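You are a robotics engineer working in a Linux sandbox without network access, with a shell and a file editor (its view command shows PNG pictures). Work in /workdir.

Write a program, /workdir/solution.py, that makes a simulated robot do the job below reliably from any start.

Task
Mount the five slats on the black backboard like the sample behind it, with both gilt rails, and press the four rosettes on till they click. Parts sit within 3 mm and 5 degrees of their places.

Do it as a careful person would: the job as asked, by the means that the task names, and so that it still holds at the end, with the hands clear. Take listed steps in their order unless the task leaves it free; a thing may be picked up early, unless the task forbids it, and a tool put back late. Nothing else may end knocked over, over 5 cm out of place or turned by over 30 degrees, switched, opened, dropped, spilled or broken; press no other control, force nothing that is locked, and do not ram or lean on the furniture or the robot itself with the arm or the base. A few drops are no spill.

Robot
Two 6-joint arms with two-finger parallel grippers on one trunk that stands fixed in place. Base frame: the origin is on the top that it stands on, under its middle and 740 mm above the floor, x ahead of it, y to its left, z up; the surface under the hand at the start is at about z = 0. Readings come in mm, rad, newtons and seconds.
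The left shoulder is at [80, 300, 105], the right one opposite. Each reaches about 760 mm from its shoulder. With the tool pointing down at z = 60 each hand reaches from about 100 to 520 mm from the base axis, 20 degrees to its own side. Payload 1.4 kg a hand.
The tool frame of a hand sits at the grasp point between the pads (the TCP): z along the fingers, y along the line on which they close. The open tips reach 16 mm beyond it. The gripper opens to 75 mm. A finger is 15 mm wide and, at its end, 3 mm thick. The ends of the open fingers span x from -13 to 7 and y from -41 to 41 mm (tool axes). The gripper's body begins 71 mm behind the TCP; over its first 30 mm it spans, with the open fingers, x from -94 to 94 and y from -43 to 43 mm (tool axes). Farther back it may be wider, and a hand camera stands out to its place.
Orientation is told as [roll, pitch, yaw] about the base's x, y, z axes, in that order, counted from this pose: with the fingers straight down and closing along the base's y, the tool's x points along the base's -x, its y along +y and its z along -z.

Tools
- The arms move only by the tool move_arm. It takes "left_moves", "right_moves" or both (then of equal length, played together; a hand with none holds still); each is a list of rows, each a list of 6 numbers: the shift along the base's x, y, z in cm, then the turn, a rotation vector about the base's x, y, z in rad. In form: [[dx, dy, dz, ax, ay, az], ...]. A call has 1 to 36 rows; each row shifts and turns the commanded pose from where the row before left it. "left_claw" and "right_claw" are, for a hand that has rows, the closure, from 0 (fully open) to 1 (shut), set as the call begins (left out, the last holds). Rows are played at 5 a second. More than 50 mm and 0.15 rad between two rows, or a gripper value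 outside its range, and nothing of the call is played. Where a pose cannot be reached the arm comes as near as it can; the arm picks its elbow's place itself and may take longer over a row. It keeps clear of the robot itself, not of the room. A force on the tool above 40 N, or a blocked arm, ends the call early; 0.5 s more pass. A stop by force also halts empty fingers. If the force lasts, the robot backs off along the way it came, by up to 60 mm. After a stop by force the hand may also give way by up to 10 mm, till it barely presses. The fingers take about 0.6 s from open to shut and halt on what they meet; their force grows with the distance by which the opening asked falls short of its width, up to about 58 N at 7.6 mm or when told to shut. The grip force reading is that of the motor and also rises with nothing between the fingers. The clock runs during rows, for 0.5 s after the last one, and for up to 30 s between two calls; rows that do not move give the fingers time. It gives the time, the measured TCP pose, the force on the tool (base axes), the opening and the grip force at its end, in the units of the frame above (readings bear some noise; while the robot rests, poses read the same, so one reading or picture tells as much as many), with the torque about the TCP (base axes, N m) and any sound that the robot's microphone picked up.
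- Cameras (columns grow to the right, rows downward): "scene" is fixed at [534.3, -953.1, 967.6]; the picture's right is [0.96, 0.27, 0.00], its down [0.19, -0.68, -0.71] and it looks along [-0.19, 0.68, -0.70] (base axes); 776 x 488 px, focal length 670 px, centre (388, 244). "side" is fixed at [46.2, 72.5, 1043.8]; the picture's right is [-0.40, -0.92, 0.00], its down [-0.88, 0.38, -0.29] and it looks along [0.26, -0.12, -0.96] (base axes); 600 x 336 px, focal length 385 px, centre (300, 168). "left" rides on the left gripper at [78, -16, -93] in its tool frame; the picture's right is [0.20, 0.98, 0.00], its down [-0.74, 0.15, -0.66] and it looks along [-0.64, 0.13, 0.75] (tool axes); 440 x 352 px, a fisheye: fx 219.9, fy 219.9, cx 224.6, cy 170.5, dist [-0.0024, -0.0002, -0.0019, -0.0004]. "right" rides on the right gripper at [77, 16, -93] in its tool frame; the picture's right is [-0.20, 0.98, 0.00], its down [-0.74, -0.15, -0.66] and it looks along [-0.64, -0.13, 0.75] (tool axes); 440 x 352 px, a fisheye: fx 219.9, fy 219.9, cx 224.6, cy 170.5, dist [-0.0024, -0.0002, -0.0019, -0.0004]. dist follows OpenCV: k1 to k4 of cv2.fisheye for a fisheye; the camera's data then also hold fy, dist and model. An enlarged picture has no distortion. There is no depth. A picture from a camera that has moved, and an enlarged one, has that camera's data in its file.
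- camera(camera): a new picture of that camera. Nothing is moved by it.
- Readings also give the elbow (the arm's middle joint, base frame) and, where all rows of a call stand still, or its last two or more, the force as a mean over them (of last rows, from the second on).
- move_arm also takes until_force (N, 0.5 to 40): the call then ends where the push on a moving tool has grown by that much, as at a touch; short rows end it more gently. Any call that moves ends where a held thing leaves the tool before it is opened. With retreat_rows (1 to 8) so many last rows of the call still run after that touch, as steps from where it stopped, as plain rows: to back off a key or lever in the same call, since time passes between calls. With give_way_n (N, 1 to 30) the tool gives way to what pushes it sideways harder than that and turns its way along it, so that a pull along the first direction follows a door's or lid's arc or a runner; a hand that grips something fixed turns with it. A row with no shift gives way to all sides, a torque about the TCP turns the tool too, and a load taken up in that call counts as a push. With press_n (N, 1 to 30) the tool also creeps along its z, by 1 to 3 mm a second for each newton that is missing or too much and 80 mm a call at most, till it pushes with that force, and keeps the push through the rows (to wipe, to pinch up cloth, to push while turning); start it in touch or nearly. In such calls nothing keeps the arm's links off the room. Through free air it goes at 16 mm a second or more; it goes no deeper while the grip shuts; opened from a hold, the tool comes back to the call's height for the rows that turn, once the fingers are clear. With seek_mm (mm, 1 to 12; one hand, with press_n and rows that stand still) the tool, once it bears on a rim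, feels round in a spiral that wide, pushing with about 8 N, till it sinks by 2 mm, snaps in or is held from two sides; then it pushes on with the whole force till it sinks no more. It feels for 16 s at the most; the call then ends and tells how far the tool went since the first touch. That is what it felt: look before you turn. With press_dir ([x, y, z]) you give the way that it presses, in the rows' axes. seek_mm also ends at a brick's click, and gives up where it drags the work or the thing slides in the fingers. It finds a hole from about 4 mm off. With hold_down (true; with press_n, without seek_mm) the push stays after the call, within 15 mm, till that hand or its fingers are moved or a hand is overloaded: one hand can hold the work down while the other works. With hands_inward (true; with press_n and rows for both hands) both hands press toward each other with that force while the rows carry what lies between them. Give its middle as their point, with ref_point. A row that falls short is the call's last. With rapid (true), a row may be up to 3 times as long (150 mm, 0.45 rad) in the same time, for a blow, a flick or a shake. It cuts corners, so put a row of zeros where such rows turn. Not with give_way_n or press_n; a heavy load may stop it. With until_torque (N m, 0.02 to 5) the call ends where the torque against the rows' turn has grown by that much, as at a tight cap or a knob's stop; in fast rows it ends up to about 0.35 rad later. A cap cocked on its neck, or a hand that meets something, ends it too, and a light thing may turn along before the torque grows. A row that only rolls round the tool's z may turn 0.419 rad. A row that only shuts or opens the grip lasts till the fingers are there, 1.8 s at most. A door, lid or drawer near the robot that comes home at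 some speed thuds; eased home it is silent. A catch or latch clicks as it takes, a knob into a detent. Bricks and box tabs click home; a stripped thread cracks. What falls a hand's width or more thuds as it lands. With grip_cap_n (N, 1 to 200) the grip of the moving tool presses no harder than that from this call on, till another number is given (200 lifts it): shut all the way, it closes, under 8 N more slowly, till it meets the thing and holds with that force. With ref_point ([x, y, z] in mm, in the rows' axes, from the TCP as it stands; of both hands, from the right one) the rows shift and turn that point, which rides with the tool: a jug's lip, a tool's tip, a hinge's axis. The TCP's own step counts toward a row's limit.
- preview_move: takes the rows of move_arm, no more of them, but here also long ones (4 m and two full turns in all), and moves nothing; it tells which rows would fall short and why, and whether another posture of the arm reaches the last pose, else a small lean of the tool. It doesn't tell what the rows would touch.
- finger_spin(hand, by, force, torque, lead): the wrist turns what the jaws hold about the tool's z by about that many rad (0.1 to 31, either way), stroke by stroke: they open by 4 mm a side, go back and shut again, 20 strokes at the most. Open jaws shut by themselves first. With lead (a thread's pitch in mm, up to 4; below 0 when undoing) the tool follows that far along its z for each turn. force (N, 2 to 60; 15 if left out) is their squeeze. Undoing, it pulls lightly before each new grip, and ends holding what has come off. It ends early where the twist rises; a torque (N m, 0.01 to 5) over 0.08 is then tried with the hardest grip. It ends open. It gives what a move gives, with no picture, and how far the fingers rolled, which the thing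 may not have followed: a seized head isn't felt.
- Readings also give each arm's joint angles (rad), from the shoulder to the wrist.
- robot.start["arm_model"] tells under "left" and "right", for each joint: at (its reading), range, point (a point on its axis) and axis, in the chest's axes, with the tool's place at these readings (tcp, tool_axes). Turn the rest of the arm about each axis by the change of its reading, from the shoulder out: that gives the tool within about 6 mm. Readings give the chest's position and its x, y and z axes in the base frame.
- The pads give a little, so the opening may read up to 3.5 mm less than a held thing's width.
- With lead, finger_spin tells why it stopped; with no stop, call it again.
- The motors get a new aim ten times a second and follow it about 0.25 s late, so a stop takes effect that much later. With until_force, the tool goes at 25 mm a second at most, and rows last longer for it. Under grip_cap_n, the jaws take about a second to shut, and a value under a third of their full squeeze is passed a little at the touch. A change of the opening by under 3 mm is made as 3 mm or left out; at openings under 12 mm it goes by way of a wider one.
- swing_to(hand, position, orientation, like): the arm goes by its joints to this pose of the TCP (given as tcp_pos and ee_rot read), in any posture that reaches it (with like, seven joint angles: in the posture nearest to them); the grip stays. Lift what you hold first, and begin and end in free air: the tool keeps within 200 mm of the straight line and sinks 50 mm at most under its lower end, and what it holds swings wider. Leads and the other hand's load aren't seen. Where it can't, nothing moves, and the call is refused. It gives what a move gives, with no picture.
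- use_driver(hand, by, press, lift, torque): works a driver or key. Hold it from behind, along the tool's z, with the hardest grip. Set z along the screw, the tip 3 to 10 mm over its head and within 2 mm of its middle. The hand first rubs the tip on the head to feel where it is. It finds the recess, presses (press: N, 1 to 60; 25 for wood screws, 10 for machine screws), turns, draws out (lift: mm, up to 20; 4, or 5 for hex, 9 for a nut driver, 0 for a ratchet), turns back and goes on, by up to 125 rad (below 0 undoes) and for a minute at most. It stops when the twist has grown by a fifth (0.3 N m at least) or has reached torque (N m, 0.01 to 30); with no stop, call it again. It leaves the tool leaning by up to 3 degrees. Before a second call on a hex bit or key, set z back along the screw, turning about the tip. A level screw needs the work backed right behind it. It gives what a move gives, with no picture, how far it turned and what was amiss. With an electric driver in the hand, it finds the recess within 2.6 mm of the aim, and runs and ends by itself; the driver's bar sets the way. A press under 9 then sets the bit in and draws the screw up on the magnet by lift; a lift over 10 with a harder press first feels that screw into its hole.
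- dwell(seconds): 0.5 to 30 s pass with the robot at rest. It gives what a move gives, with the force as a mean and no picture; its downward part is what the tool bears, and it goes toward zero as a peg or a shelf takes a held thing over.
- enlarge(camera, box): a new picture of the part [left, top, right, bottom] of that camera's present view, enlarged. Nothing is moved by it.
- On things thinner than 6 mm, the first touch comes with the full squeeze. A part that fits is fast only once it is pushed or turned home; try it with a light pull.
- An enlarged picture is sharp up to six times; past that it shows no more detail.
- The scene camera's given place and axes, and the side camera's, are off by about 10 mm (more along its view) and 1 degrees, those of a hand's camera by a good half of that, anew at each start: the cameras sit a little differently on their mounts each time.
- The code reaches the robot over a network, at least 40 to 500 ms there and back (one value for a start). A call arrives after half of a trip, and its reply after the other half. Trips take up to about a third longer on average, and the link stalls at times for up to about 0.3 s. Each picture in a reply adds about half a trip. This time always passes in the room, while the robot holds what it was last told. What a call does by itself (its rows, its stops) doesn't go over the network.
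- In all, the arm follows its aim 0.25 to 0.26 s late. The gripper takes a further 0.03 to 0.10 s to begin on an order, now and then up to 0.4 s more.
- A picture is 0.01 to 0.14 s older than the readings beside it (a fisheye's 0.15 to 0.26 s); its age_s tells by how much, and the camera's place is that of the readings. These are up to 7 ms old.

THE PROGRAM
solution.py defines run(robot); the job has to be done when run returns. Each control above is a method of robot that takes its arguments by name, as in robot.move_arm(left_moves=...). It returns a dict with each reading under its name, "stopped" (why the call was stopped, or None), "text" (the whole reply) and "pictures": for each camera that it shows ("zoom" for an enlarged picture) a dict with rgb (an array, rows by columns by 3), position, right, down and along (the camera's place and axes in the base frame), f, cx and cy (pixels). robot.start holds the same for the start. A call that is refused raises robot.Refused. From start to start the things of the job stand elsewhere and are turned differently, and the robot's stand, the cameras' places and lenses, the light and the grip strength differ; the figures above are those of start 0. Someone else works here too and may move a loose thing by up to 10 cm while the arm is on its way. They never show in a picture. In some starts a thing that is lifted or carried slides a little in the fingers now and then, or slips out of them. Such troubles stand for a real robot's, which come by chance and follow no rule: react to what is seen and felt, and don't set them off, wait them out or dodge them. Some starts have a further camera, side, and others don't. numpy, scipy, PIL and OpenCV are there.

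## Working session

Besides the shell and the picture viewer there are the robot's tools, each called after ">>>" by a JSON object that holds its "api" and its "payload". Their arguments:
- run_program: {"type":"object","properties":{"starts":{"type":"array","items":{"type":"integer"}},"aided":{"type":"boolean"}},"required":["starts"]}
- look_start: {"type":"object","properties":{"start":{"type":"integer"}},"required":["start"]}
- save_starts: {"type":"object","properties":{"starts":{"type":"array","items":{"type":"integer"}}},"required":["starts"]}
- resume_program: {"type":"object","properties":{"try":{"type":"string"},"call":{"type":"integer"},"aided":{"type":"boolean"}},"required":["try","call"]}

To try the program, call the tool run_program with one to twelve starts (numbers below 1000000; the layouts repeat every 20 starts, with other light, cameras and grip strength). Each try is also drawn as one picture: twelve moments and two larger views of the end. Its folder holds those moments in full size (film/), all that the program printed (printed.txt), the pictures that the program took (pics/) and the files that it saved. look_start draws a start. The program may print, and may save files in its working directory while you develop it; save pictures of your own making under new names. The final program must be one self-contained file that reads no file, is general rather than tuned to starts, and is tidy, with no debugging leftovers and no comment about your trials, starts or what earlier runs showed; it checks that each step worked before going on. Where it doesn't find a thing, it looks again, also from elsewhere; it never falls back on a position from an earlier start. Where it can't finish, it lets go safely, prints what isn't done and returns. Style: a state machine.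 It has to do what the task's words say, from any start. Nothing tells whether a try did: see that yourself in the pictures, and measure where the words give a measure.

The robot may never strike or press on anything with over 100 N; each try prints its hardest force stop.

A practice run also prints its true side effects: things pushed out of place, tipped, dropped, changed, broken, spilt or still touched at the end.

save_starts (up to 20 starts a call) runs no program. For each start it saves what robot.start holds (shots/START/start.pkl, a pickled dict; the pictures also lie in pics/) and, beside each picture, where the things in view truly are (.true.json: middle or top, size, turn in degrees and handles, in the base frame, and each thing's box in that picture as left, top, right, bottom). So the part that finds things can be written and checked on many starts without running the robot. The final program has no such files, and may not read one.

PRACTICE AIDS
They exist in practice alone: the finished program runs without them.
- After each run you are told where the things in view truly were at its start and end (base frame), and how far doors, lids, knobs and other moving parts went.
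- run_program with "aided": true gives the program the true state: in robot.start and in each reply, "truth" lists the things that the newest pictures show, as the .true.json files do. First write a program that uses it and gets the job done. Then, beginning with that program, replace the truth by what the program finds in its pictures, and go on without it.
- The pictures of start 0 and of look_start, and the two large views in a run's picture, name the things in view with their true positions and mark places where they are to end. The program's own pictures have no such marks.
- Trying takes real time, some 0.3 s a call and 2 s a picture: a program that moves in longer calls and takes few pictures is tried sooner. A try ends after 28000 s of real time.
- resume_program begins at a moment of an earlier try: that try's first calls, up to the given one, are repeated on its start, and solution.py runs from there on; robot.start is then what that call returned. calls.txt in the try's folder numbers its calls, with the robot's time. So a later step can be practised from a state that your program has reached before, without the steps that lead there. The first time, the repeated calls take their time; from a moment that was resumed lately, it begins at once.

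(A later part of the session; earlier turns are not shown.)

```bash
cd /workdir && cat src/g_job.py
```

```text
# ----------------------------------------------------------------------------
# The job, as a state machine
# ----------------------------------------------------------------------------

class State(Enum):
    SURVEY = auto()
    CHOOSE = auto()
    SEARCH = auto()
    APPROACH = auto()
    GRASP = auto()
    CARRY = auto()
    ALIGN = auto()
    LOWER = auto()
    PRESS = auto()
    RELEASE = auto()
    INSPECT = auto()
    FINISH = auto()
    DONE = auto()


# Tool poses for the left arm, mirrored for the right: x, y, z, yaw and lean (degrees).
# The first two are in the robot's base frame, since the world frame is not yet known then.
BOARD_SEARCH = [(250, 20, 110, 0, 5), (280, -30, 100, 0, 5), (280, 100, 110, 0, 5), (200, 60, 110, 0, 5)]
BESIDE_BOARD = (300, 300, 110, 0, 5)
CALIBRATION = [(0, 90, 110, 0, 5), (30, 30, 90, 30, 10), (0, 50, 100, -15, 28), (10, 20, 90, -50, 10),
               (0, 30, 105, -95, 12), (45, 60, 88, -118, 0), (55, 90, 90, -50, 0)]
SAMPLE_VIEWS = [(70, 50, 190, 0, 45), (20, 80, 200, -10, 45)]
TABLE_VIEWS = [(-95, 310, 105, 0, 0), (20, 290, 110, 0, 5), (130, 300, 110, 0, 5), (215, 300, 100, 0, 10)]
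BOARD_VIEWS = [(0, 70, 110, 0, 5), (120, 110, 100, -10, 5), (-110, 60, 110, -40, 5)]
PARKING = (0, 410, 105, 10, 5)

# Searches for a part: the doubt along and about its axes, and how far its edges are looked for.
JUST_SEEN = ((4, 4, 2, 0.006, 0.006, 0.05), 4.5)
LYING = ((15, 15, 2, 0.006, 0.006, 0.2), 10.0)
TUMBLED = ((15, 15, 10, 0.2, 0.1, 0.2), 14.0)
SLID = ((12, 6, 8, 0.12, 0.2, 0.15), 14.0)

HOVER = 5.0
MOST_TRIES = 14
MOST_LOWERINGS = 6


def station(arm, x, y, z, yaw, lean):
    return tool_pose([x, arm.side * y, z], arm.side * np.radians(yaw), np.radians(lean))


def hole_misses(shape, frame, target):
    """How far the holes lie from their places at the most: sideways, and too high."""
    misses = apply(frame, shape.holes) - apply(target, shape.holes)
    return norm(misses[:, :2], axis=1).max(), misses[:, 2].max()


def likeliest_offset(failures, facing):
    """Where a part most likely goes onto its pins, given the offsets at which it came down on them.
    The camera is least sure of its place in the direction in which the hand faces."""
    offsets = grid(*[np.arange(-3, 3.1, 0.25)] * 2, [0])
    odds = np.exp(-norm(offsets @ rotation(facing * UP) / [1.3, 0.85, 1], axis=1) ** 2 / 2)
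    for failure in failures:
        odds *= 1.02 - np.exp(-(norm((offsets - failure)[:, :2], axis=1) / 1.4) ** 4)
    return offsets[odds.argmax()]


def without_spin(shape, frame, like):
    """A round part's pose without the turn that only tells where its ribs stand."""
    return frame @ flat_pose(0, 0, 0, yaw_of(inv(frame) @ like)) if shape.pressed else frame


class Job:
    def __init__(self, robot):
        self.robot = robot
        self.arms = [Arm(robot, "left"), Arm(robot, "right")]
        self.parked = set(self.arms)
        self.scene = Scene()
        self.unchecked = []
        self.part = None
        self.transfer = None
        self.landing = None
        self.failed_offsets = []

    @property
    def arm(self):
        return self.transfer.arm

    def run(self):
        state = State.SURVEY
        while state is not State.DONE:
            try:
                state = getattr(self, state.name.lower())()
            except self.robot.Refused as refusal:
                print(f"The robot refused a call: {refusal}")
                state = State.DONE if state is State.FINISH else State.FINISH

    # Moving and looking

    def travel(self, arm, goal, **options):
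        """Takes the tool through free air to the goal, with the other arm out of the way."""
        for other in self.arms:
            if other is not arm:
                self.park(other)
        self.parked.discard(arm)
        if not self.rise(arm):
            return False
        way = []
        if arm.held:
            way, _ = Planner(self.arms, self.scene, arm.held).carrying_way(arm, arm.grip, arm.tool, goal)
        return arm.move(*way, *way_out(goal, self.scene)[::-1], goal, **options)

    def rise(self, arm):
        """Takes the tool up into free air; gives whether it got there."""
        for _ in range(3):
            if arm.tool[2, 3] > TRAVEL_HEIGHT - 8 and arm.tool[0, 3] < self.scene.sample[0, 3] - CLEAR_OF_SAMPLE + 8:
                return True
            arm.move(*way_out(arm.tool, self.scene))
        return arm.tool[2, 3] > TRAVEL_HEIGHT - 20

    def park(self, arm):
        if arm not in self.parked and self.rise(arm) and arm.move(station(arm, *PARKING)):
            self.parked.add(arm)

    def view_from(self, arm, place):
        self.travel(arm, station(arm, *place), opening=Gripper.full_opening)
        return View(arm, self.scene)

    def close_look(self, view, guess, *searches):
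        """Measures the current part in a view, with enlarged pictures where they help."""
        for points in self.part.shape.details:
            view.zoom(apply(guess, points))
        return view.measure(self.part, guess, *searches)

    def note_place(self, part, found):
        """Notes where a part was measured, and whether that is home on a seat."""
        shape, seats = part.shape, self.scene.free_seats(part) if part.clicked or not part.shape.pressed else []
        part.pose, part.seat = without_spin(shape, found, part.pose), None
        for seat, turn in itertools.product(seats, shape.turns):
            aside, above = hole_misses(shape, found, seat @ flat_pose(0, 0, 0, turn))
            if aside < 5.0 and abs(above) < 4.0:
                part.pose, part.seat = flat_pose(*seat[:3, 3], yaw_of(found)), seat

    # Getting to know the arms and the scene

    def calibrate(self, arm):
        """Finds the backboard with the arm's camera and calibrates the arm on it."""
        for place in BOARD_SEARCH:
            arm.move(station(arm, *place), settle=True, opening=Gripper.full_opening)
            arm.balance_white()
            view = View(arm, self.scene)
            if view.find_backboard(reach=500.0):
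                break
        else:
            arm.move(station(arm, *BESIDE_BOARD))
            return False
        drift = view.tool @ inv(arm.tool)
        turn = flat_pose(0, 0, 0, yaw_of(drift))
        arm.base = pose((view.tool[:3, 3] - apply(turn, arm.tool[:3, 3])) * [1, 1, 0]) @ turn
        arm.calibrate(view.camera)
        for place in CALIBRATION:
            arm.move(station(arm, *place), settle=True)
            view = View(arm, self.scene)
            arm.pictures.append(view.pictures[0])
            if view.find_backboard(reach=30.0):
                arm.calibrate(view.camera)
        self.parked.discard(arm)
        return len(arm.sightings) >= 4

    def survey(self):
        table, order = TableMap(self.scene), None
        for arm in self.arms:
            arm.set_opening(Gripper.full_opening)
        for arm in self.arms:
            if not self.calibrate(arm):
                print(f"The {arm.hand} hand's camera could not find the backboard.")
                return State.FINISH
            for place in SAMPLE_VIEWS:
                order = order or self.view_from(arm, place).read_sample()
            for place in TABLE_VIEWS[::-1]:
                table.add(self.view_from(arm, place))
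            self.park(arm)
        if order is None:
            print("The sample could not be read.")
            return State.FINISH
        slats = [Part(Slat(colour), [seat]) for colour, seat in zip(order, Backboard.slat_seats())]
        # The outer slats come first: they may have to change hands on the bare board.
        self.scene.parts = (sorted(slats, key=lambda slat: -abs(slat.seats[0][1, 3]))
                            + [Part(Rail(), Backboard.rail_seats()) for _ in range(2)]
                            + [Part(Rosette(), Backboard.rosette_seats()) for _ in range(4)])
        for part in self.scene.parts:
            part.pose, _ = table.find(part)
        return State.CHOOSE

    # Fetching a part

    def choose(self):
        """Picks the next part, layer by layer, and plans its transfer."""
        waiting = [part for part in self.scene.parts if part.seat is None]
        layer = [part for part in waiting if type(part.shape) is type(waiting[0].shape)]
        if self.unchecked and not any(type(part.shape) is type(self.unchecked[0].shape) for part in layer):
            return State.INSPECT
        hopeful = [part for part in layer if part.tries < MOST_TRIES]
        if not hopeful:
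            return State.FINISH
        # A part that gives trouble waits till its fellows are out of the way.
        self.part = min(hopeful, key=lambda part: part.tries // 5)
        self.part.tries += 1
        self.transfer = self.part.pose is not None and Planner(self.arms, self.scene, self.part).next_transfer()
        return State.APPROACH if self.transfer else State.SEARCH

    def search(self):
        """Looks for the part anew, first near where it was last known to be."""
        part, table = self.part, TableMap(self.scene)
        near = np.zeros(3) if part.pose is None else part.pose[:3, 3]
        part.pose = None
        places = sorted(itertools.product(self.arms, TABLE_VIEWS + BOARD_VIEWS),
                        key=lambda each: norm(station(each[0], *each[1])[:3, 3] + [40, 0, 0] - near))
        at_hand = [View(arm, self.scene) for arm in self.arms if arm not in self.parked]
        for view in itertools.chain(at_hand, itertools.starmap(self.view_from, places)):
            table.add(view)
            found, likeness = table.find(part)
            if likeness > 0.6:
                break
        part.pose = found
        return State.CHOOSE

    def approach(self):
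        """Measures the part from just above it, and checks that the planned grasp still fits."""
        part, arm, grasp = self.part, self.arm, self.transfer.grasp
        above = backed_off(part.pose @ grasp.pose, 30.0)
        if not self.travel(arm, above, settle=True, opening=part.shape.width + 2 * FINGER_ROOM):
            part.failed_grasps[grasp] += 1
            return State.CHOOSE
        view = View(arm, self.scene)
        if Backboard.slab.distance(part.pose[None, :3, 3])[0] < 30.0:
            view.register()
        found = self.close_look(view, part.pose, LYING, TUMBLED)
        if found is None:
            part.false_places.append(part.pose)
            part.failed_grasps[grasp] += 1
            return State.SEARCH
        self.note_place(part, found)
        moved, _ = hole_misses(part.shape, part.pose, self.transfer.source)
        cost = Planner(self.arms, self.scene, part).taking_cost(arm, grasp, levelled(part.pose))
        return State.GRASP if part.seat is None and moved < 15.0 and cost < self.transfer.cost + 5.0 else State.CHOOSE

    def grasp(self):
        part, arm, grasp = self.part, self.arm, self.transfer.grasp.pose
        goals = [raised(part.pose @ grasp, 10.0), part.pose @ grasp]
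        for _ in range(3):
            if not arm.descend(*goals, stride=8.0):
                return self.grasp_failed()
            found = self.close_look(View(arm, self.scene), part.pose, JUST_SEEN, LYING)
            if found is None:
                return self.grasp_failed()
            part.pose = without_spin(part.shape, found, part.pose)
            goals = [part.pose @ grasp]
            if (np.abs(goals[0] - arm.tool)[:3, 3] < [1.8, 1.8, 2.5]).all():
                break
        arm.grip = inv(arm.tool) @ part.pose
        arm.grip[1, 3] = 0.0
        arm.set_opening(0.0)
        if not self.holds_part():
            arm.set_opening(part.shape.width + 2 * FINGER_ROOM)
            return self.grasp_failed()
        arm.held, part.clicked, self.failed_offsets = part, False, []
        self.transfer.source = part.pose
        return State.CARRY

    def grasp_failed(self):
        self.arm.back_up()
        self.part.failed_grasps[self.transfer.grasp] += 1
        return State.CHOOSE

    def holds_part(self):
        return -5.0 < self.arm.opening - self.part.shape.width < 3.0

    # Mounting it

    def look_at_held_part(self):
        """A view from the carrying hand, and whether the part could be measured in the fingers."""
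        arm, view = self.arm, View(self.arm, self.scene)
        guess = view.tool @ arm.grip
        found = self.close_look(view, guess, (self.part.shape.doubt_in_fingers, 4.5), SLID)
        if found is not None:
            arm.grip = inv(view.tool) @ without_spin(self.part.shape, found, guess)
        view.register()
        return view, found is not None

    def part_lost(self):
        arm = self.arm
        self.part.pose, arm.held = arm.tool @ arm.grip, None
        return State.SEARCH

    def take_back(self):
        """Gives the transfer up: the part is laid down where it was taken from."""
        self.part.failed_grasps[self.transfer.grasp] += 1
        self.transfer = replace(self.transfer, target=self.transfer.source, seat=None)
        return State.CARRY

    def carry(self):
        arm, transfer = self.arm, self.transfer
        tool = transfer.target @ inv(arm.grip)
        above = backed_off(tool, 30.0) if transfer.seat is None else raised(tool, TRAVEL_HEIGHT - tool[2, 3])
        arrived = any(self.holds_part() and self.travel(arm, above, settle=True) for _ in range(2))
        if not self.holds_part():
            return self.part_lost()
        if arrived:
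            return State.ALIGN
        return State.FINISH if transfer.target is transfer.source else self.take_back()

    def align(self):
        """Steers the part, as it sits in the fingers, to just above its target."""
        arm, shape, transfer = self.arm, self.part.shape, self.transfer
        target = pose(likeliest_offset(self.failed_offsets, tool_angles(arm.tool)[0])) @ transfer.target
        hover = raised(target, HOVER + (shape.plunge if transfer.seat is not None else 6.0))
        for tolerance in (0.8, 0.8, 1.0, 1.3, 1.6, 2.0):
            view, seen = self.look_at_held_part()
            if not seen and transfer.seat is not None:
                return self.take_back()
            self.landing = view.aim(target @ inv(arm.grip))
            aside, above = hole_misses(shape, view.tool @ arm.grip, hover)
            if aside < tolerance * (1 if transfer.seat is not None else 3) and abs(above) < 3.0:
                break
            arm.move(view.aim(hover @ inv(arm.grip)), stride=15.0, settle=True)
            if not self.holds_part():
                return self.part_lost()
        return State.LOWER

    def lower(self):
        """Lowers the part, and checks that it has gone onto its pins."""
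        arm, shape, transfer = self.arm, self.part.shape, self.transfer
        arm.clicked = False
        if transfer.seat is not None and shape.pressed:
            arm.feel_in(12)
            down = arm.clicked
        else:
            down = arm.descend(raised(self.landing, -1.0), stride=3.0) and transfer.seat is None
        if not self.holds_part():
            arm.back_up()
            return self.part_lost()
        if down or transfer.target is transfer.source:
            return State.RELEASE
        if transfer.seat is None:
            arm.back_up()
            return self.take_back()
        view, _ = self.look_at_held_part()
        found = view.tool @ arm.grip
        aside, above = hole_misses(shape, found, transfer.target)
        if aside < 4.0 and above < 0.6 * shape.plunge:
            return State.PRESS if shape.pressed else State.RELEASE
        arm.back_up()
        self.failed_offsets.append((found - transfer.target)[:3, 3])
        return State.CARRY if len(self.failed_offsets) < MOST_LOWERINGS else self.take_back()

    def press(self):
        self.arm.press_home()
        return State.RELEASE

    def let_go(self):
        arm = self.arm
        arm.set_opening(self.part.shape.width + 8.0)
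        arm.held = None
        way = [raised(arm.tool, 10.0), backed_off(arm.tool, 28.0)]
        arm.move(*way, stride=10.0)

    def release(self):
        """Lets the part go, and checks from above how it has come to rest."""
        part = self.part
        self.let_go()
        part.pose, part.clicked = self.transfer.target, self.arm.clicked
        view = View(self.arm, self.scene)
        view.register()
        found = self.close_look(view, part.pose, JUST_SEEN, LYING, TUMBLED)
        if found is None:
            return State.SEARCH
        self.note_place(part, found)
        if part.seat is not None:
            self.unchecked.append(part)
        return State.CHOOSE

    # Ending

    def inspect(self):
        """Checks a finished layer once more; a part that has left its seat is fetched anew."""
        for arm, place in itertools.product(self.arms, BOARD_VIEWS[:2]):
            if self.unchecked:
                view = self.view_from(arm, place)
                view.register()
                self.unchecked = [part for part in self.unchecked if not self.still_home(view, part)]
        for part in self.unchecked:
            part.seat = None
        self.unchecked = []
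        return State.CHOOSE

    def still_home(self, view, part):
        found = view.measure(part, part.pose, JUST_SEEN)
        return found is not None and np.abs(hole_misses(part.shape, found, part.pose)).max() < 3.0

    def finish(self):
        if self.transfer and self.arm.held:
            arm, source = self.arm, self.transfer.source
            self.travel(arm, raised(source @ inv(arm.grip), 30.0))
            arm.descend(raised(arm.tool, (source - arm.tool @ arm.grip)[2, 3]), stride=3.0)
            self.let_go()
        for arm in self.arms:
            self.park(arm)
        if not self.scene.parts:
            print("Not done: nothing is mounted.")
        for part in self.scene.parts:
            if part.seat is None:
                print(f"Not done: a {part.shape.name} is not mounted.")
        return State.DONE


def run(robot):
    Job(robot).run()
```

```bash
cd /workdir && cat src/d_arm.py && cat dev/off.py && cat tmp/plan.py
```

```text
# ----------------------------------------------------------------------------
# The arms
# ----------------------------------------------------------------------------

STILL = np.zeros(6)


class Linkage:
    """An arm's joints as the robot describes them, in the robot's base frame."""

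    # Rough masses of the links (kg), and the last joint that carries each.
    masses = ((1.4, 1), (1.0, 2), (0.8, 3), (0.9, 5))
    # Nearer to full stretch, the joints' friction reads as a large force on the tool.
    elbow, straightest_elbow = 2, 0.62

    def __init__(self, start, hand):
        model = start["arm_model"][hand]
        chest = pose(start["chest position"], np.array(start["chest axes"]).T)
        self.moving = [index for index, (low, high) in enumerate(model["range"]) if high > low]
        self.rest = np.array(model["at"])[self.moving]
        self.limits = np.array(model["range"])[self.moving].T
        self.limits[0, self.elbow] = self.straightest_elbow
        self.points = apply(chest, model["point"])[self.moving]
        self.axes = unit(np.array(model["axis"])[self.moving] @ chest[:3, :3].T)
        self.rest_tool = chest @ pose(model["tcp"], Rotation.from_matrix(np.array(model["tool_axes"]).T).as_matrix())

    def chain(self, angles):
        """The tool's pose, and each joint's point and axis."""
        frame, points, axes = np.eye(4), [], []
        for point, axis, turn in zip(self.points, self.axes, angles - self.rest):
            points.append(apply(frame, point))
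            axes.append(frame[:3, :3] @ axis)
            turned = rotation(axis * turn)
            frame = frame @ pose(point - turned @ point, turned)
        return frame @ self.rest_tool, np.array(points), np.array(axes)

    def tool(self, angles):
        return self.chain(angles)[0]

    def load(self, angles):
        """The torque of the arm's own weight on each joint, in N m."""
        tool, points, axes = self.chain(angles)
        middles = [points[1:3].mean(axis=0), points[2:4].mean(axis=0), points[4], 0.6 * points[5] + 0.4 * tool[:3, 3]]
        torques, sideways = np.zeros(len(angles)), np.c_[axes[:, 1], -axes[:, 0]]
        for middle, (mass, last) in zip(middles, self.masses):
            torques[:last + 1] += 9.8e-3 * mass * ((middle - points)[:, :2] * sideways).sum(axis=1)[:last + 1]
        return torques

    def heading(self, place):
        """The direction from the shoulder to a place."""
        return np.arctan2(*(place - self.points[0])[1::-1])

    def solve(self, goal, margin):
        """Joint angles for a tool pose that keep a margin to their limits, and by how much they miss it."""
        angles, low, high = self.rest.copy(), self.limits[0] + margin, self.limits[1] - margin
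        angles[0] += self.axes[0, 2] * (self.heading(goal[:3, 3]) - self.heading(self.rest_tool[:3, 3]))
        for _ in range(25):
            tool, points, axes = self.chain(angles)
            miss = np.r_[goal[:3, 3] - tool[:3, 3], 200 * rotation_vector(goal[:3, :3] @ tool[:3, :3].T)]
            jacobian = np.c_[np.cross(axes, tool[:3, 3] - points), 200 * axes].T
            jacobian *= np.where(miss @ jacobian > 0, angles < high, angles > low)
            step = np.linalg.solve(jacobian.T @ jacobian + 50 * np.eye(len(angles)), miss @ jacobian)
            step *= min(1.0, 0.6 / (np.abs(step).max() + 1e-9))
            previous, angles = angles, np.clip(angles + step, low, high)
            if np.abs(angles - previous).max() < 1e-4:
                break
        return angles, norm(miss)


class Arm:
    """One arm with its gripper and camera, steered in the world frame."""

    # Doubt in the joints' zeros, their give under load, the base's pose and the hand's mounting.
    doubts = np.array([[0.04] * 6, [0.01] * 6, [30, 30, 3, 0.006, 0.006, 0.05], [1.5, 1.5, 1.5, 0.008, 0.008, 0.008]])
    # A fading shake frees the joints from their friction and centres their play.
    shake = np.array([3.5, -2.8, 2.2, -1.7, 1.3, -0.9, 0.5, 0.0])
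    foot = Solid(ring(63, 0, 12), ring(60, 165, 12))
    trunk = Solid(grid([-80, 20], [-50, 50], [0, 500]))

    def __init__(self, robot, hand):
        self.robot, self.hand = robot, hand
        self.side = 1 if hand == "left" else -1
        self.linkage = Linkage(robot.start, hand)
        self.reading = robot.start
        self.base = np.eye(4)
        self.errors = np.zeros(self.doubts.shape)
        self.sightings = []
        self.pictures = [Picture(robot.start["pictures"][hand])]
        roll, pitch, yaw = self.read("ee_rot")
        self.told_eye = inv(tool_pose(self.read("tcp_pos"), yaw, -pitch, roll)) @ self.pictures[0].told_pose
        self.eye = self.told_eye
        self.gains = np.ones(3)
        self.lens = Solid(apply(self.eye, grid([-11, 11], [-11, 11], [1, -21])), grid([-15], [-8, 8], [-112, -135]))
        self.held = None
        self.grip = None
        self.way_down = []
        self.clicked = False

    def read(self, name):
        return np.array(self.reading[f"{self.hand}_{name}"])

    @property
    def angles(self):
        return self.read("joint angles")[self.linkage.moving]

    @property
    def opening(self):
        return float(self.read("width"))

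    @property
    def tool(self):
        return self.tool_at(self.angles, self.errors)

    def tool_at(self, angles, errors):
        zeros, give, base, mounting = errors
        bent = angles + zeros + give * self.linkage.load(angles)
        return nudged(nudged(self.base, base) @ self.linkage.tool(bent), mounting)

    def solve(self, goal, margin=0.03):
        """The joint readings at which the tool truly stands at the goal, and by how much they miss it."""
        zeros, give, base, mounting = self.errors
        bent, miss = self.linkage.solve(inv(nudged(self.base, base)) @ goal @ inv(nudged(np.eye(4), mounting)), margin)
        angles = bent - zeros
        for _ in range(2):
            angles = bent - zeros - give * self.linkage.load(angles)
        return angles, miss

    def robot_solids(self):
        """The foot of this arm and the trunk, which the hands have to keep clear of."""
        foot = pose(self.linkage.points[0] * [1, 1, 0])
        base = nudged(self.base, self.errors[2])
        return [(self.foot, base @ foot), (self.trunk, base)]

    def heading(self, frame):
        """The world direction from the shoulder to a pose."""
        return np.arctan2(*(frame[:3, 3] - apply(self.base, self.linkage.points[0]))[1::-1])

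    def find_fingers(self):
        """Measures how the camera sits on the hand, from the open fingers in the pictures so far."""
        picture = self.pictures[0].with_colours(np.mean([each.smooth for each in self.pictures], axis=0))
        outline, told = Gripper.outline(Gripper.full_opening), inv(self.told_eye)
        shifts = grid(*[np.arange(-15, 15.1, 1.5)] * 3)
        pixels = picture.project(apply(told, outline.points + shifts[:, None]))
        across = 1.5 * edge_normals(picture, outline.moved(told))
        contrast = np.tanh((picture.colours(pixels + across) - picture.colours(pixels - across)) @ BRIGHT / 8)
        guess = told @ pose(shifts[contrast.mean(axis=1).argmax()])
        fit = fit_outline([picture], lambda _: outline, guess, [6, 6, 6, 0.008, 0.008, 0.008], (2, 1.5, 1, 0.7), told)
        self.eye = inv(fit.pose)

    def calibrate(self, camera):
        """Fits the arm's errors to the camera poses measured on the backboard, with this one added."""
        self.sightings.append((self.angles, camera))
        self.find_fingers()

        def misses(scaled):
            errors = scaled.reshape(self.doubts.shape) * self.doubts
            twists = [twist_between(self.tool_at(angles, errors) @ self.eye, seen) / np.repeat([0.5, 0.003], 3)
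                      for angles, seen in self.sightings]
            return np.concatenate(twists + [scaled])

        solution = least_squares(misses, (self.errors / self.doubts).ravel(), loss="soft_l1", f_scale=2.0, max_nfev=8)
        self.errors = solution.x.reshape(self.doubts.shape) * self.doubts

    def between(self, start, end, stride):
        """Poses on the straight way from start to end that turn the wrist the way it can.
        They lie closer at both ends, so that the soft arm isn't set swinging."""
        first, last = (np.r_[frame[:3, 3], tool_angles(frame)] for frame in (start, end))
        for values, frame in ((first, start), (last, end)):
            values[3] = self.heading(frame) + wrapped(values[3] - self.heading(frame))
        count = int(1.4 * max(norm((last - first)[:3]) / stride, norm((last - first)[3:]) / 0.1)) + 1
        shares = np.sin(np.arange(1, count + 1) / count * np.pi / 2) ** 2
        return [tool_pose(values[:3], *values[3:]) for values in first + np.outer(shares, last - first)]

    def play(self, rows, opening=None, **options):
        """Plays rows of base-frame steps (mm, rad), till their end or till a call is stopped."""
        if opening is not None:
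            options[f"{self.hand}_claw"] = float(np.clip(1 - opening / Gripper.full_opening, 0, 1))
        rows = np.array(rows, float) * [0.1, 0.1, 0.1, 1, 1, 1]
        for first in range(0, len(rows), 36):
            self.reading = self.robot.move_arm(**{f"{self.hand}_moves": rows[first:first + 36].tolist()}, **options)
            for sound in re.findall(r"snap|click|pop", " ".join(re.findall(r"heard:.*", self.reading["text"]))):
                self.clicked = sound != "pop"
            if self.reading["stopped"]:
                break

    def rows_to(self, goals, stride):
        here, told, rows = self.tool, self.linkage.tool(self.angles), []
        for goal in goals:
            for step in self.between(here, goal, stride):
                previous, told = told, self.linkage.tool(self.solve(step)[0])
                row = np.r_[told[:3, 3] - previous[:3, 3], rotation_vector(told @ inv(previous))]
                count = int(max(norm(row[:3]) / 45, norm(row[3:]) / 0.14)) + 1
                rows += [row / count] * count
            here = goal
        return rows

    def shaking(self):
        way = np.array([1.0, self.side, 0.8, 0.002, 0.002, 0.005 * self.side])
        return [STILL] + [row for step in np.diff(self.shake, prepend=0.0) for row in (step * way, STILL)]

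    def move(self, *goals, stride=30.0, settle=False, opening=None):
        """Moves the tool through the goals; gives whether it got near the last one."""
        self.way_down = []
        self.play(self.rows_to(goals, stride) + (self.shaking() if settle else []) + [STILL] * 2, opening)
        return not self.reading["stopped"] and norm((self.tool - goals[-1])[:3, 3]) < 20.0

    def descend(self, *goals, stride):
        """Moves the tool down through the goals; gives whether nothing held it up."""
        rows = self.rows_to(goals, stride)
        self.way_down += rows
        self.play(rows + self.shaking() + [STILL] * 2)
        short = self.tool[2, 3] - goals[-1][2, 3]
        return short < (4.5 if self.read("ft_force")[2] > 4.0 else 8.0)

    def back_up(self):
        """Takes the last descent back, and with it the push on whatever held the tool up."""
        rows, self.way_down = [-row for row in self.way_down[::-1]], []
        self.play(rows + [STILL] * 2)

    def feel_in(self, force):
        """Lowers the tool, feels round for the hole if it lands on a rim, and pushes with the force."""
        self.play([STILL] * 5, press_n=force, press_dir=[0, 0, -1], seek_mm=4)

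    def press_home(self):
        """Presses down, harder and harder, till a click is heard."""
        for force in (20, 30):
            if not self.clicked:
                self.feel_in(force)
        if not self.clicked:
            self.play([np.r_[-1.5 * UP, 0, 0, 0]] * 36, until_force=36)

    def set_opening(self, opening):
        self.play([STILL] * 3, opening)

    def photograph(self):
        return Picture(self.robot.camera(camera=self.hand)["pictures"][self.hand], self.gains)

    def enlarge(self, box):
        reply = self.robot.enlarge(camera=self.hand, box=[int(edge) for edge in box])
        return Picture(reply["pictures"]["zoom"], self.gains)

    def balance_white(self):
        """Takes the camera's colour cast out, by the backboard and the gripper in the picture's middle."""
        middle = self.photograph().smooth[110:335, 130:320].reshape(-1, 3) + 1
        self.gains *= WARM_GREY / np.median(middle / middle[:, 1:2], axis=0)
# offline helpers: rebuild views from a run's log
import pickle,glob,types,sys,time
for f in sorted(glob.glob('/workdir/src/[a-g]_*.py')): exec(open(f).read())
np.set_printoptions(precision=2,suppress=True,linewidth=220)
def rundir(run): return sorted(glob.glob('/workdir/runs/'+run.replace('_','_start')+'*'))[0]
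class Replay:
    def __init__(s,run):
        s.dir=rundir(run);s.L=pickle.load(open(s.dir+'/log.pkl','rb'));s.start=pickle.load(open(s.dir+'/start.pkl','rb'));s.i=0
    def camera(s,camera): return s.L[s.i][2]
    def enlarge(s,camera,box): s.i+=1;return s.L[s.i][2]
    def job(s,i=10**9):
        job=Job(s);fs=[f for f in sorted(glob.glob(s.dir+'/job_*.pkl'),key=lambda f:int(f.split('_')[-2])) if int(f.split('_')[-2])<=i]
        if fs:
            d=pickle.load(open(fs[-1],'rb'))
            for a,v in zip(job.arms,d['arms']): vars(a).update(v)
            job.scene.sample=d['sample']
            job.scene.parts=[Part(Slat(n.split()[0]) if 'slat' in n else Rail() if 'rail' in n else Rosette(),*rest) for n,*rest in d['parts']]
        return job
    def view(s,job,i):
        h=s.L[i][1]['camera'];a=job.arms[h=='right'];s.i=i
        a.reading=[r for n,k,r in s.L[:i] if h+'_tcp_pos' in r][-1]
        return View(a,job.scene)
def P(M): return None if M is None else np.r_[M[:3,3],np.degrees(Rotation.from_matrix(M[:3,:3]).as_euler('xyz'))]
def draw(p,pts,sc=2,gain=1.2):
    im=cv2.resize(np.clip(p.rgb*gain,0,255).astype('u1'),None,fx=sc,fy=sc,interpolation=cv2.INTER_CUBIC)
    for u in p.project(pts):
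        if np.abs(u).max()<3000: cv2.circle(im,tuple(np.round(((u+.5)*sc-.5)*8).astype(int)),7,(0,255,255),-1,cv2.LINE_AA,3)
    return im
exec(open('dev/off.py').read())
import json
def layout(s):
    T={}
    for f in glob.glob(f'shots/{s}/pics/*.true.json'):
        for t in json.load(open(f))['things']: T[(t['name'],tuple(t['centre']))]=t
    return list(T.values())
def make(s,stand=243):
    st=pickle.load(open(f'shots/{s}/start.pkl','rb'));job=Job(types.SimpleNamespace(start=st));T=layout(s)
    g=lambda n:[t['centre'] for t in T if n in t['name']]
    y=(g('blue slat')[0][1]+g('purple slat')[0][1])/2
    b=([t for t in T if 'backboard' in t['name']]+[dict(centre=[279 if min(c[0] for c in g('rail'))<460 else 329,min([-62,-12,37,88],key=lambda v:abs(v-y-4))],yaw=-90)])[0]
    W=flat_pose(*b['centre'][:2],0,np.radians(b['yaw']+90))@pose([-33.5,0,0])
    for a in job.arms: a.base=inv(W)
    job.scene.sample=pose([stand,0,0])
    rng=np.random.default_rng(s);order=list(rng.permutation(list(Slat.lengths)))
    def fr(t,dx=0): return inv(W)@flat_pose(*t['centre'][:2],0,np.radians(t['yaw']+90))@pose([dx,0,0])
    slats=[]
    for c,seat in zip(order,Backboard.slat_seats()):
        t=[t for t in T if c+' slat' in t['name']][0];slats.append(Part(Slat(c),[seat],fr(t,72.5-Slat.lengths[c]/2)))
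    job.scene.parts=sorted(slats,key=lambda p:-abs(p.seats[0][1,3]))+[Part(Rail(),Backboard.rail_seats(),fr(t)@flat_pose(0,0,0,np.pi/2)) for t in T if 'rail' in t['name']]+[Part(Rosette(),Backboard.rosette_seats(),pose(fr(t)[:3,3])) for t in T if 'rosette' in t['name']]
    return job,b,[t['name'] for t in T]
if __name__=='__main__':
  for s in map(int,sys.argv[1:]):
    job,b,names=make(s);out=[];t0=time.time()
    for p in job.scene.parts:
        for k in range(4):
            t=Planner(job.arms,job.scene,p).next_transfer()
            if t is None: out.append(f'{p.shape.name[:4]} NONE at {P(p.pose)[:2].round()}');p.pose=None;break
            a=np.degrees(tool_angles(p.pose@t.grasp.pose))
            out.append(f'{p.shape.name[:4]}{"" if t.seat is not None else "~"} {t.arm.hand[0]}{t.cost:.0f}'+(f'[{p.pose[0,3]:.0f},{p.pose[1,3]:.0f} y{a[0]:.0f} l{a[1]:.0f} r{a[2]:.0f}]' if t.cost>8 else ''))
            p.pose=t.target
            if t.seat is not None: p.seat=t.seat;break
    print(s,b['centre'][:2],b['yaw'],'; '.join(out),f'{time.time()-t0:.0f}s',flush=True)
```

```bash
cd /workdir && cat src/e_seeing.py
```

```text
# ----------------------------------------------------------------------------
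# What is known of the scene, and looking at it
# ----------------------------------------------------------------------------

TABLE_DOUBT = 6.5


def levelled(frame):
    """A measured pose, put flat on the table if that is where it lies."""
    lies = abs(frame[2, 3]) < TABLE_DOUBT and tilt_of(frame) < 0.05
    return flat_pose(*frame[:2, 3], 0.0, yaw_of(frame)) if lies else frame


@dataclass(eq=False)
class Part:
    """A part of the job: the seats it may take, where it was last seen, and the seat it is on."""

    shape: object
    seats: list
    pose: np.ndarray = None
    seat: np.ndarray = None
    clicked: bool = False
    tries: int = 0
    failed_grasps: Counter = field(default_factory=Counter)
    false_places: list = field(default_factory=list)


class Scene:
    def __init__(self):
        self.parts = []
        self.sample = Sample.behind_board
        self.sample_parts = ([(Rail(), seat) for seat in Backboard.rail_seats()]
                             + [(Rosette(), seat) for seat in Backboard.rosette_seats()])

    def sample_solids(self):
        return ([(solid, self.sample) for solid in Sample.solids]
                + [(shape.solid, self.sample @ Sample.board @ seat) for shape, seat in self.sample_parts])

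    def part_solids(self, without=()):
        return [(part.shape.solid, part.pose) for part in self.parts if part.pose is not None and part not in without]

    def mounted(self):
        return [part for part in self.parts if part.seat is not None]

    def free_seats(self, part):
        taken = [other.seat for other in self.mounted() if other is not part]
        return [seat for seat in part.seats if not any(np.allclose(seat, other) for other in taken)]


class View:
    """What a hand's camera sees from where its arm stands."""

    def __init__(self, arm, scene):
        self.arm, self.scene = arm, scene
        self.pictures = [arm.photograph()]
        self.tool = arm.tool
        opening = max(arm.opening, arm.held.shape.width - 1 if arm.held else 0)
        self.hand = Gripper.fingers(opening) + [Gripper.body]

    @property
    def camera(self):
        return self.tool @ self.arm.eye

    def aim(self, goal):
        """The goal as the arm has to be told it, given where this view puts the tool."""
        return self.arm.tool @ inv(self.tool) @ goal

    def zoom(self, points, border=10):
        """Adds an enlarged picture of the given world points."""
        picture = self.pictures[0]
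        pixels = picture.project(apply(inv(self.camera), points))
        low, high = pixels.min(axis=0) - border, pixels.max(axis=0) + border
        side = np.clip((high - low).max(), 76, 230)
        corner = np.clip((low + high - side) / 2, 0, picture.size - side)
        self.pictures.append(self.arm.enlarge(np.r_[corner, corner + side]))

    def unhidden(self, points, camera, solids, with_held=True):
        """Which world points neither the hand nor the given solids hide from the camera."""
        tool = camera @ inv(self.arm.eye)
        blockers = [(solid, tool, 1.5) for solid in self.hand]
        blockers += [(solid, raised(frame, -1.5), 1.0) for solid, frame in solids]
        if self.arm.held and with_held:
            blockers.append((self.arm.held.shape.solid, tool @ self.arm.grip, 2.0))
        shown = np.ones(len(points), bool)
        for solid, frame, margin in blockers:
            back = inv(frame)
            shown &= ~solid.hides(apply(back, camera[:3, 3]), apply(back, points), margin)
        return shown

    def shown(self, points, camera, part=None):
        solids = self.scene.part_solids(without=(part, self.arm.held)) + self.scene.sample_solids()
        return self.unhidden(points, camera, solids, part is not self.arm.held)

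    def edges(self, shape, frame, camera, part=None):
        """The visible outline, in the world, of a shape that stands at the frame."""
        outline = shape.outline(apply(inv(frame), camera[:3, 3])).moved(frame)
        return outline.only(self.shown(outline.points, camera, part))

    def fit(self, edges_from, guess, spread, slack):
        """Fits a body's world pose; edges_from(camera) gives its outline when it stands at the guess."""
        fit = fit_outline(self.pictures, lambda seen: edges_from(guess @ inv(seen)).moved(inv(guess)),
                          inv(self.camera) @ guess, spread, slack)
        return Fit(self.camera @ fit.pose, fit.support, fit.count)

    def paint_at(self, part, points):
        """How well the colours at world points match the part's paint, from -1 to 1; 0 where they don't show."""
        colours = np.zeros(points.shape)
        for picture in self.pictures:
            pixels = picture.project(apply(inv(self.camera), points))
            colours = np.where(picture.shows(pixels)[:, None], picture.colours(pixels[None])[0], colours)
        match = 2 * paint_share(colours[None], part.shape.patches[0].paint)[0] - 1
        return match * (colours.max(axis=1) > TOO_DARK) * self.shown(points, self.camera, part)

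    def has_paint(self, part, frame):
        """Whether the colours where the part would stand are its own."""
        patch = part.shape.patches[0]
        spots = grid(np.linspace(patch.start, patch.end, 24), np.linspace(-0.5, 0.5, 9) * patch.width, [10.0])
        match = self.paint_at(part, apply(frame, spots[patch.distance(spots) < -3]))
        return np.count_nonzero(match) > 8 and match[match != 0].mean() > -0.4

    def starts(self, part, guess):
        """Poses near the guess from which to fit: a round part turned, a long one shifted along to its paint."""
        if part.shape.pressed:
            return [guess @ flat_pose(0, 0, 0, turn) for turn in np.radians([0, 10, -10])]
        patch, shifts = part.shape.patches[0], np.arange(-110, 111, 2)
        along = np.arange(patch.start + shifts[0], patch.end + shifts[-1], 2)
        match = self.paint_at(part, apply(guess, grid(along, range(-10, 11, 4), [part.shape.paint_height])))
        scores = np.convolve(match.reshape(len(along), -1).max(axis=1), np.ones(len(along) - len(shifts) + 1), "valid")
        shift = shifts[(scores - np.abs(shifts) / 50).argmax()]
        return [guess] + [guess @ pose([shift, 0, 0])] * int(abs(shift) > 3)

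    def measure(self, part, guess, *searches):
        """The part's world pose, or None if it isn't there. The searches are tried in turn till one
        is clear; each gives the doubt in the guess, and how far from it edges are looked for."""
        best, bar = None, part.shape.least_support
        for spread, reach in searches:
            slack = [step for step in (14.0, 10.0, 7.0, 4.5, 3.0, 2.0, 1.2, 0.7) if step <= reach]
            for start in self.starts(part, guess):
                fit = self.fit(lambda camera: self.edges(part.shape, start, camera, part), start, spread, slack)
                clear = fit.support > bar and fit.count > 25 and fit.pose[2, 3] > -TABLE_DOUBT
                if clear and self.has_paint(part, fit.pose):
                    best, bar = fit.pose, fit.support
            if bar > 0.8:
                break
            # A wider search has to do markedly better than a narrower one.
            bar += 0.08 * (best is not None)
        return best

    def register(self, doubt=3.0, slack=(4.0, 2.5, 1.5, 0.8)):
        """Corrects the tool's pose by the backboard and what is mounted on it; gives the fit."""
        def landmarks(camera):
            return Outline.joined([self.edges(Backboard, np.eye(4), camera)]
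                                  + [self.edges(part.shape, part.pose, camera, part)
                                     for part in self.scene.mounted() if part is not self.arm.held])

        fit = self.fit(landmarks, np.eye(4), doubt * np.array([1, 1, 1, 0.003, 0.003, 0.003]), slack)
        if fit.support > 0.5 and fit.count > 40:
            self.tool = inv(fit.pose) @ self.tool
            return True
        return False

    def stud_spots(self):
        """The pixels of small warm spots on a grey ground."""
        colours = self.pictures[0].smooth
        spots = cv2.morphologyEx((colours @ WARM).astype(np.float32), cv2.MORPH_TOPHAT, np.ones((17, 17))) > 13
        warmth = (colours[..., 0] - colours[..., 2]) / (colours[..., 0] + colours[..., 2] + 10)
        grey = cv2.blur((np.abs(warmth) < 0.11).astype(np.float32), (21, 21))
        _, _, stats, middles = cv2.connectedComponentsWithStats(spots.astype(np.uint8))
        area = stats[:, cv2.CC_STAT_AREA]
        return middles[(area > 5) & (area < 500) & (grey[tuple(middles.astype(int).T[::-1])] > 0.4)]

    def find_backboard(self, reach):
        """Corrects the tool's pose by the pattern of pins, which is looked for within reach."""
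        picture, camera, spots = self.pictures[0], self.camera, self.stud_spots()
        rays = picture.rays(spots) @ camera[:3, :3].T
        spots, rays = spots[rays[:, 2] < -0.3], rays[rays[:, 2] < -0.3]
        places = camera[:3, 3] + rays * (Backboard.studs[0, 2] - camera[2, 3]) / rays[:, 2:]

        def gaps(board):
            return picture.project(apply(inv(camera) @ board, Backboard.studs))[:, None] - spots

        def agreement(board, tolerance=3.5):
            return np.exp(-(norm(gaps(board), axis=2).min(axis=1) / tolerance) ** 2).sum()

        def merit(board):
            """Pins that are there count for a placing of the board, pins that should show against it."""
            pins = apply(board, Backboard.studs[:len(Backboard.pins)])
            due = picture.shows(picture.project(apply(inv(camera), pins))) & self.unhidden(pins, camera, [])
            return 2 * agreement(board) - due.sum()

        def refined(board):
            twist, doubt = np.zeros(6), np.array([15, 15, 10, 0.06, 0.06, 0.1])
            for gate in (14, 9, 5):
                apart = norm(gaps(nudged(board, twist)), axis=2)
                near = np.flatnonzero(apart.min(axis=1) < gate)
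                pairs = near, apart[near].argmin(axis=1)
                twist = least_squares(lambda x: np.r_[gaps(nudged(board, x))[pairs].ravel(), x / doubt],
                                      twist, loss="soft_l1", max_nfev=10).x
            return nudged(board, twist)

        guesses = [pose(place) @ flat_pose(0, 0, 0, yaw) @ pose(-pin) for place in places
                   for pin in Backboard.studs[:len(Backboard.pins)] for yaw in (-0.08, 0.0, 0.08)]
        guesses = [board for board in guesses if norm(board[:3, 3]) < reach]
        if not guesses:
            return False
        guesses.sort(key=lambda board: -agreement(board, 10))
        board = max(map(refined, guesses[:12]), key=agreement)
        neighbours = [refined(board @ pose([0, step, 0])) for step in (54, -54) if reach > 54]
        board, *others = sorted([board] + neighbours, key=merit, reverse=True)
        if agreement(board) < 4.5 or (others and merit(board) < max(merit(others[0]) + 1.5, 5.0)):
            return False
        self.tool = inv(board) @ self.tool
        return self.register(doubt=10.0)

    def read_sample(self):
        """Finds the sample and gives its slats' colours from left to right, or None."""
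        picture, colours = self.pictures[0], list(Slat.lengths)
        robes = np.array([apply(Sample.board @ seat, grid([-25, -15, 15, 25], [-13, 0, 13], [THICKNESS]))
                          for seat in Backboard.slat_seats()])

        def reading(stand):
            seen = picture.colours(picture.project(apply(inv(self.camera) @ stand, robes)))
            shares = np.array([paint_share(seen, colour).mean(axis=1) for colour in colours]).T
            columns, order = linear_sum_assignment(-shares)
            return shares[columns, order], [colours[index] for index in order]

        stands = [pose(shift) @ Sample.behind_board for shift in grid(range(-60, 61, 10), range(-90, 91, 6), [0])]
        stand = max(stands, key=lambda each: reading(each)[0].sum() - norm(each - Sample.behind_board) / 200)
        shares, order = reading(stand)
        if shares.min() < 0.25:
            return None
        slats = [(Slat(colour), seat) for colour, seat in zip(order, Backboard.slat_seats())]

        def outline(camera):
            pieces = [(shape, stand @ Sample.board @ seat) for shape, seat in slats + self.scene.sample_parts]
            outlines = []
            for shape, frame in pieces[:7]:
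                edges = shape.outline(apply(inv(frame), camera[:3, 3])).moved(frame)
                others = [(other.solid, place) for other, place in pieces if other is not shape]
                outlines.append(edges.only(self.unhidden(edges.points, camera, others)))
            return Outline.joined(outlines)

        fit = self.fit(outline, stand, [20, 20, 2, 0.005, 0.005, 0.05], (12.0, 8.0, 5.0, 3.0, 2.0))
        self.scene.sample = flat_pose(*fit.pose[:2, 3], 0, yaw_of(fit.pose))
        return order


class TableMap:
    """The table seen from above, pieced together from the sharpest views of each spot."""

    step = 3.0

    def __init__(self, scene):
        xs, ys = np.arange(-270, 430, self.step), np.arange(-570, 571, self.step)
        self.scene = scene
        self.points = grid(xs, ys, [THICKNESS]).reshape(len(xs), len(ys), 3)
        self.colours = np.zeros(self.points.shape, np.float32)
        self.slopes = np.zeros(self.points.shape)
        self.sharpness = np.zeros(self.points.shape[:2])
        self.points[self.covered(Backboard.slab, np.eye(4), 0.0), 2] += Backboard.face
        for part in scene.mounted():
            self.points[self.covered(part.shape.solid, part.pose, 7.0), 2] = part.pose[2, 3] + 2 * THICKNESS

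    def covered(self, solid, frame, margin):
        """The spots in which a flat body shows, given the slant at which each spot was seen."""
        near = norm(self.points - frame[:3, 3], axis=2) < np.abs(solid.corners).max() * 1.5 + 60
        levels = frame[2, 3] + np.array([0.0, 7.0, 14.0])[:, None, None]
        spots = self.points[near] + self.slopes[near] * (levels - self.points[near][:, 2:])
        spots = apply(inv(frame), spots.reshape(-1, 3)) * [1, 1, 0] + 4 * UP
        near[near] = (solid.distance(spots).reshape(3, -1) < margin).any(axis=0)
        return near

    def add(self, view):
        picture, camera = view.pictures[0], view.camera
        seen = apply(inv(camera), self.points)
        pixels = picture.project(seen)
        sharpness = camera[2, 3] / norm(seen, axis=2) ** 3
        better = picture.shows(pixels) & (sharpness > np.maximum(self.sharpness, 2e-6))
        sample = [(solid, raised(frame, 3.0)) for solid, frame in self.scene.sample_solids()]
        better[better] = view.unhidden(self.points[better], camera, sample)
        self.colours[better] = picture.colours(pixels)[better]
        self.sharpness[better] = sharpness[better]
        sights = self.points[better] - camera[:3, 3]
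        self.slopes[better] = sights * [1, 1, 0] / sights[:, 2:]

    def find(self, part):
        """Where the map looks most like the part, away from the other parts, and how alike (1 at best)."""
        shape, trust = part.shape, np.ones(self.sharpness.shape)
        for other in self.scene.parts:
            if other is not part and other.pose is not None:
                trust[self.covered(other.shape.solid, other.pose, 3.0)] = 0.0
        trust *= 0.7 ** np.maximum(sum(self.covered(shape.solid, place, 3.0) for place in part.false_places) - 1, 0)
        shares = [paint_share(self.colours, patch.paint) * trust for patch in shape.patches]
        reach = int((np.abs(shape.solid.corners).max() + 14) / self.step)
        offsets = grid(*[np.arange(-reach, reach + 1) * self.step] * 2, [0]).reshape(2 * reach + 1, -1, 3)
        found, best = None, 0.25
        for yaw in shape.yaws:
            score = 0.0
            for patch, share in zip(shape.patches, shares):
                distance = patch.distance(offsets @ rotation(yaw * UP))
                inside, around = distance < -1.5, (distance > 4) & (distance < 12)
                stencil = patch.weight * (inside / inside.sum() - 1.3 * around / around.sum())
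                score = score + cv2.filter2D(share, -1, stencil.astype(np.float32), borderType=cv2.BORDER_CONSTANT)
            spot = np.unravel_index(score.argmax(), score.shape)
            if score[spot] > best:
                place = self.points[spot] + self.slopes[spot] * (shape.paint_height - THICKNESS)
                found, best = flat_pose(*place - THICKNESS * UP, yaw), score[spot]
        return found, best
```

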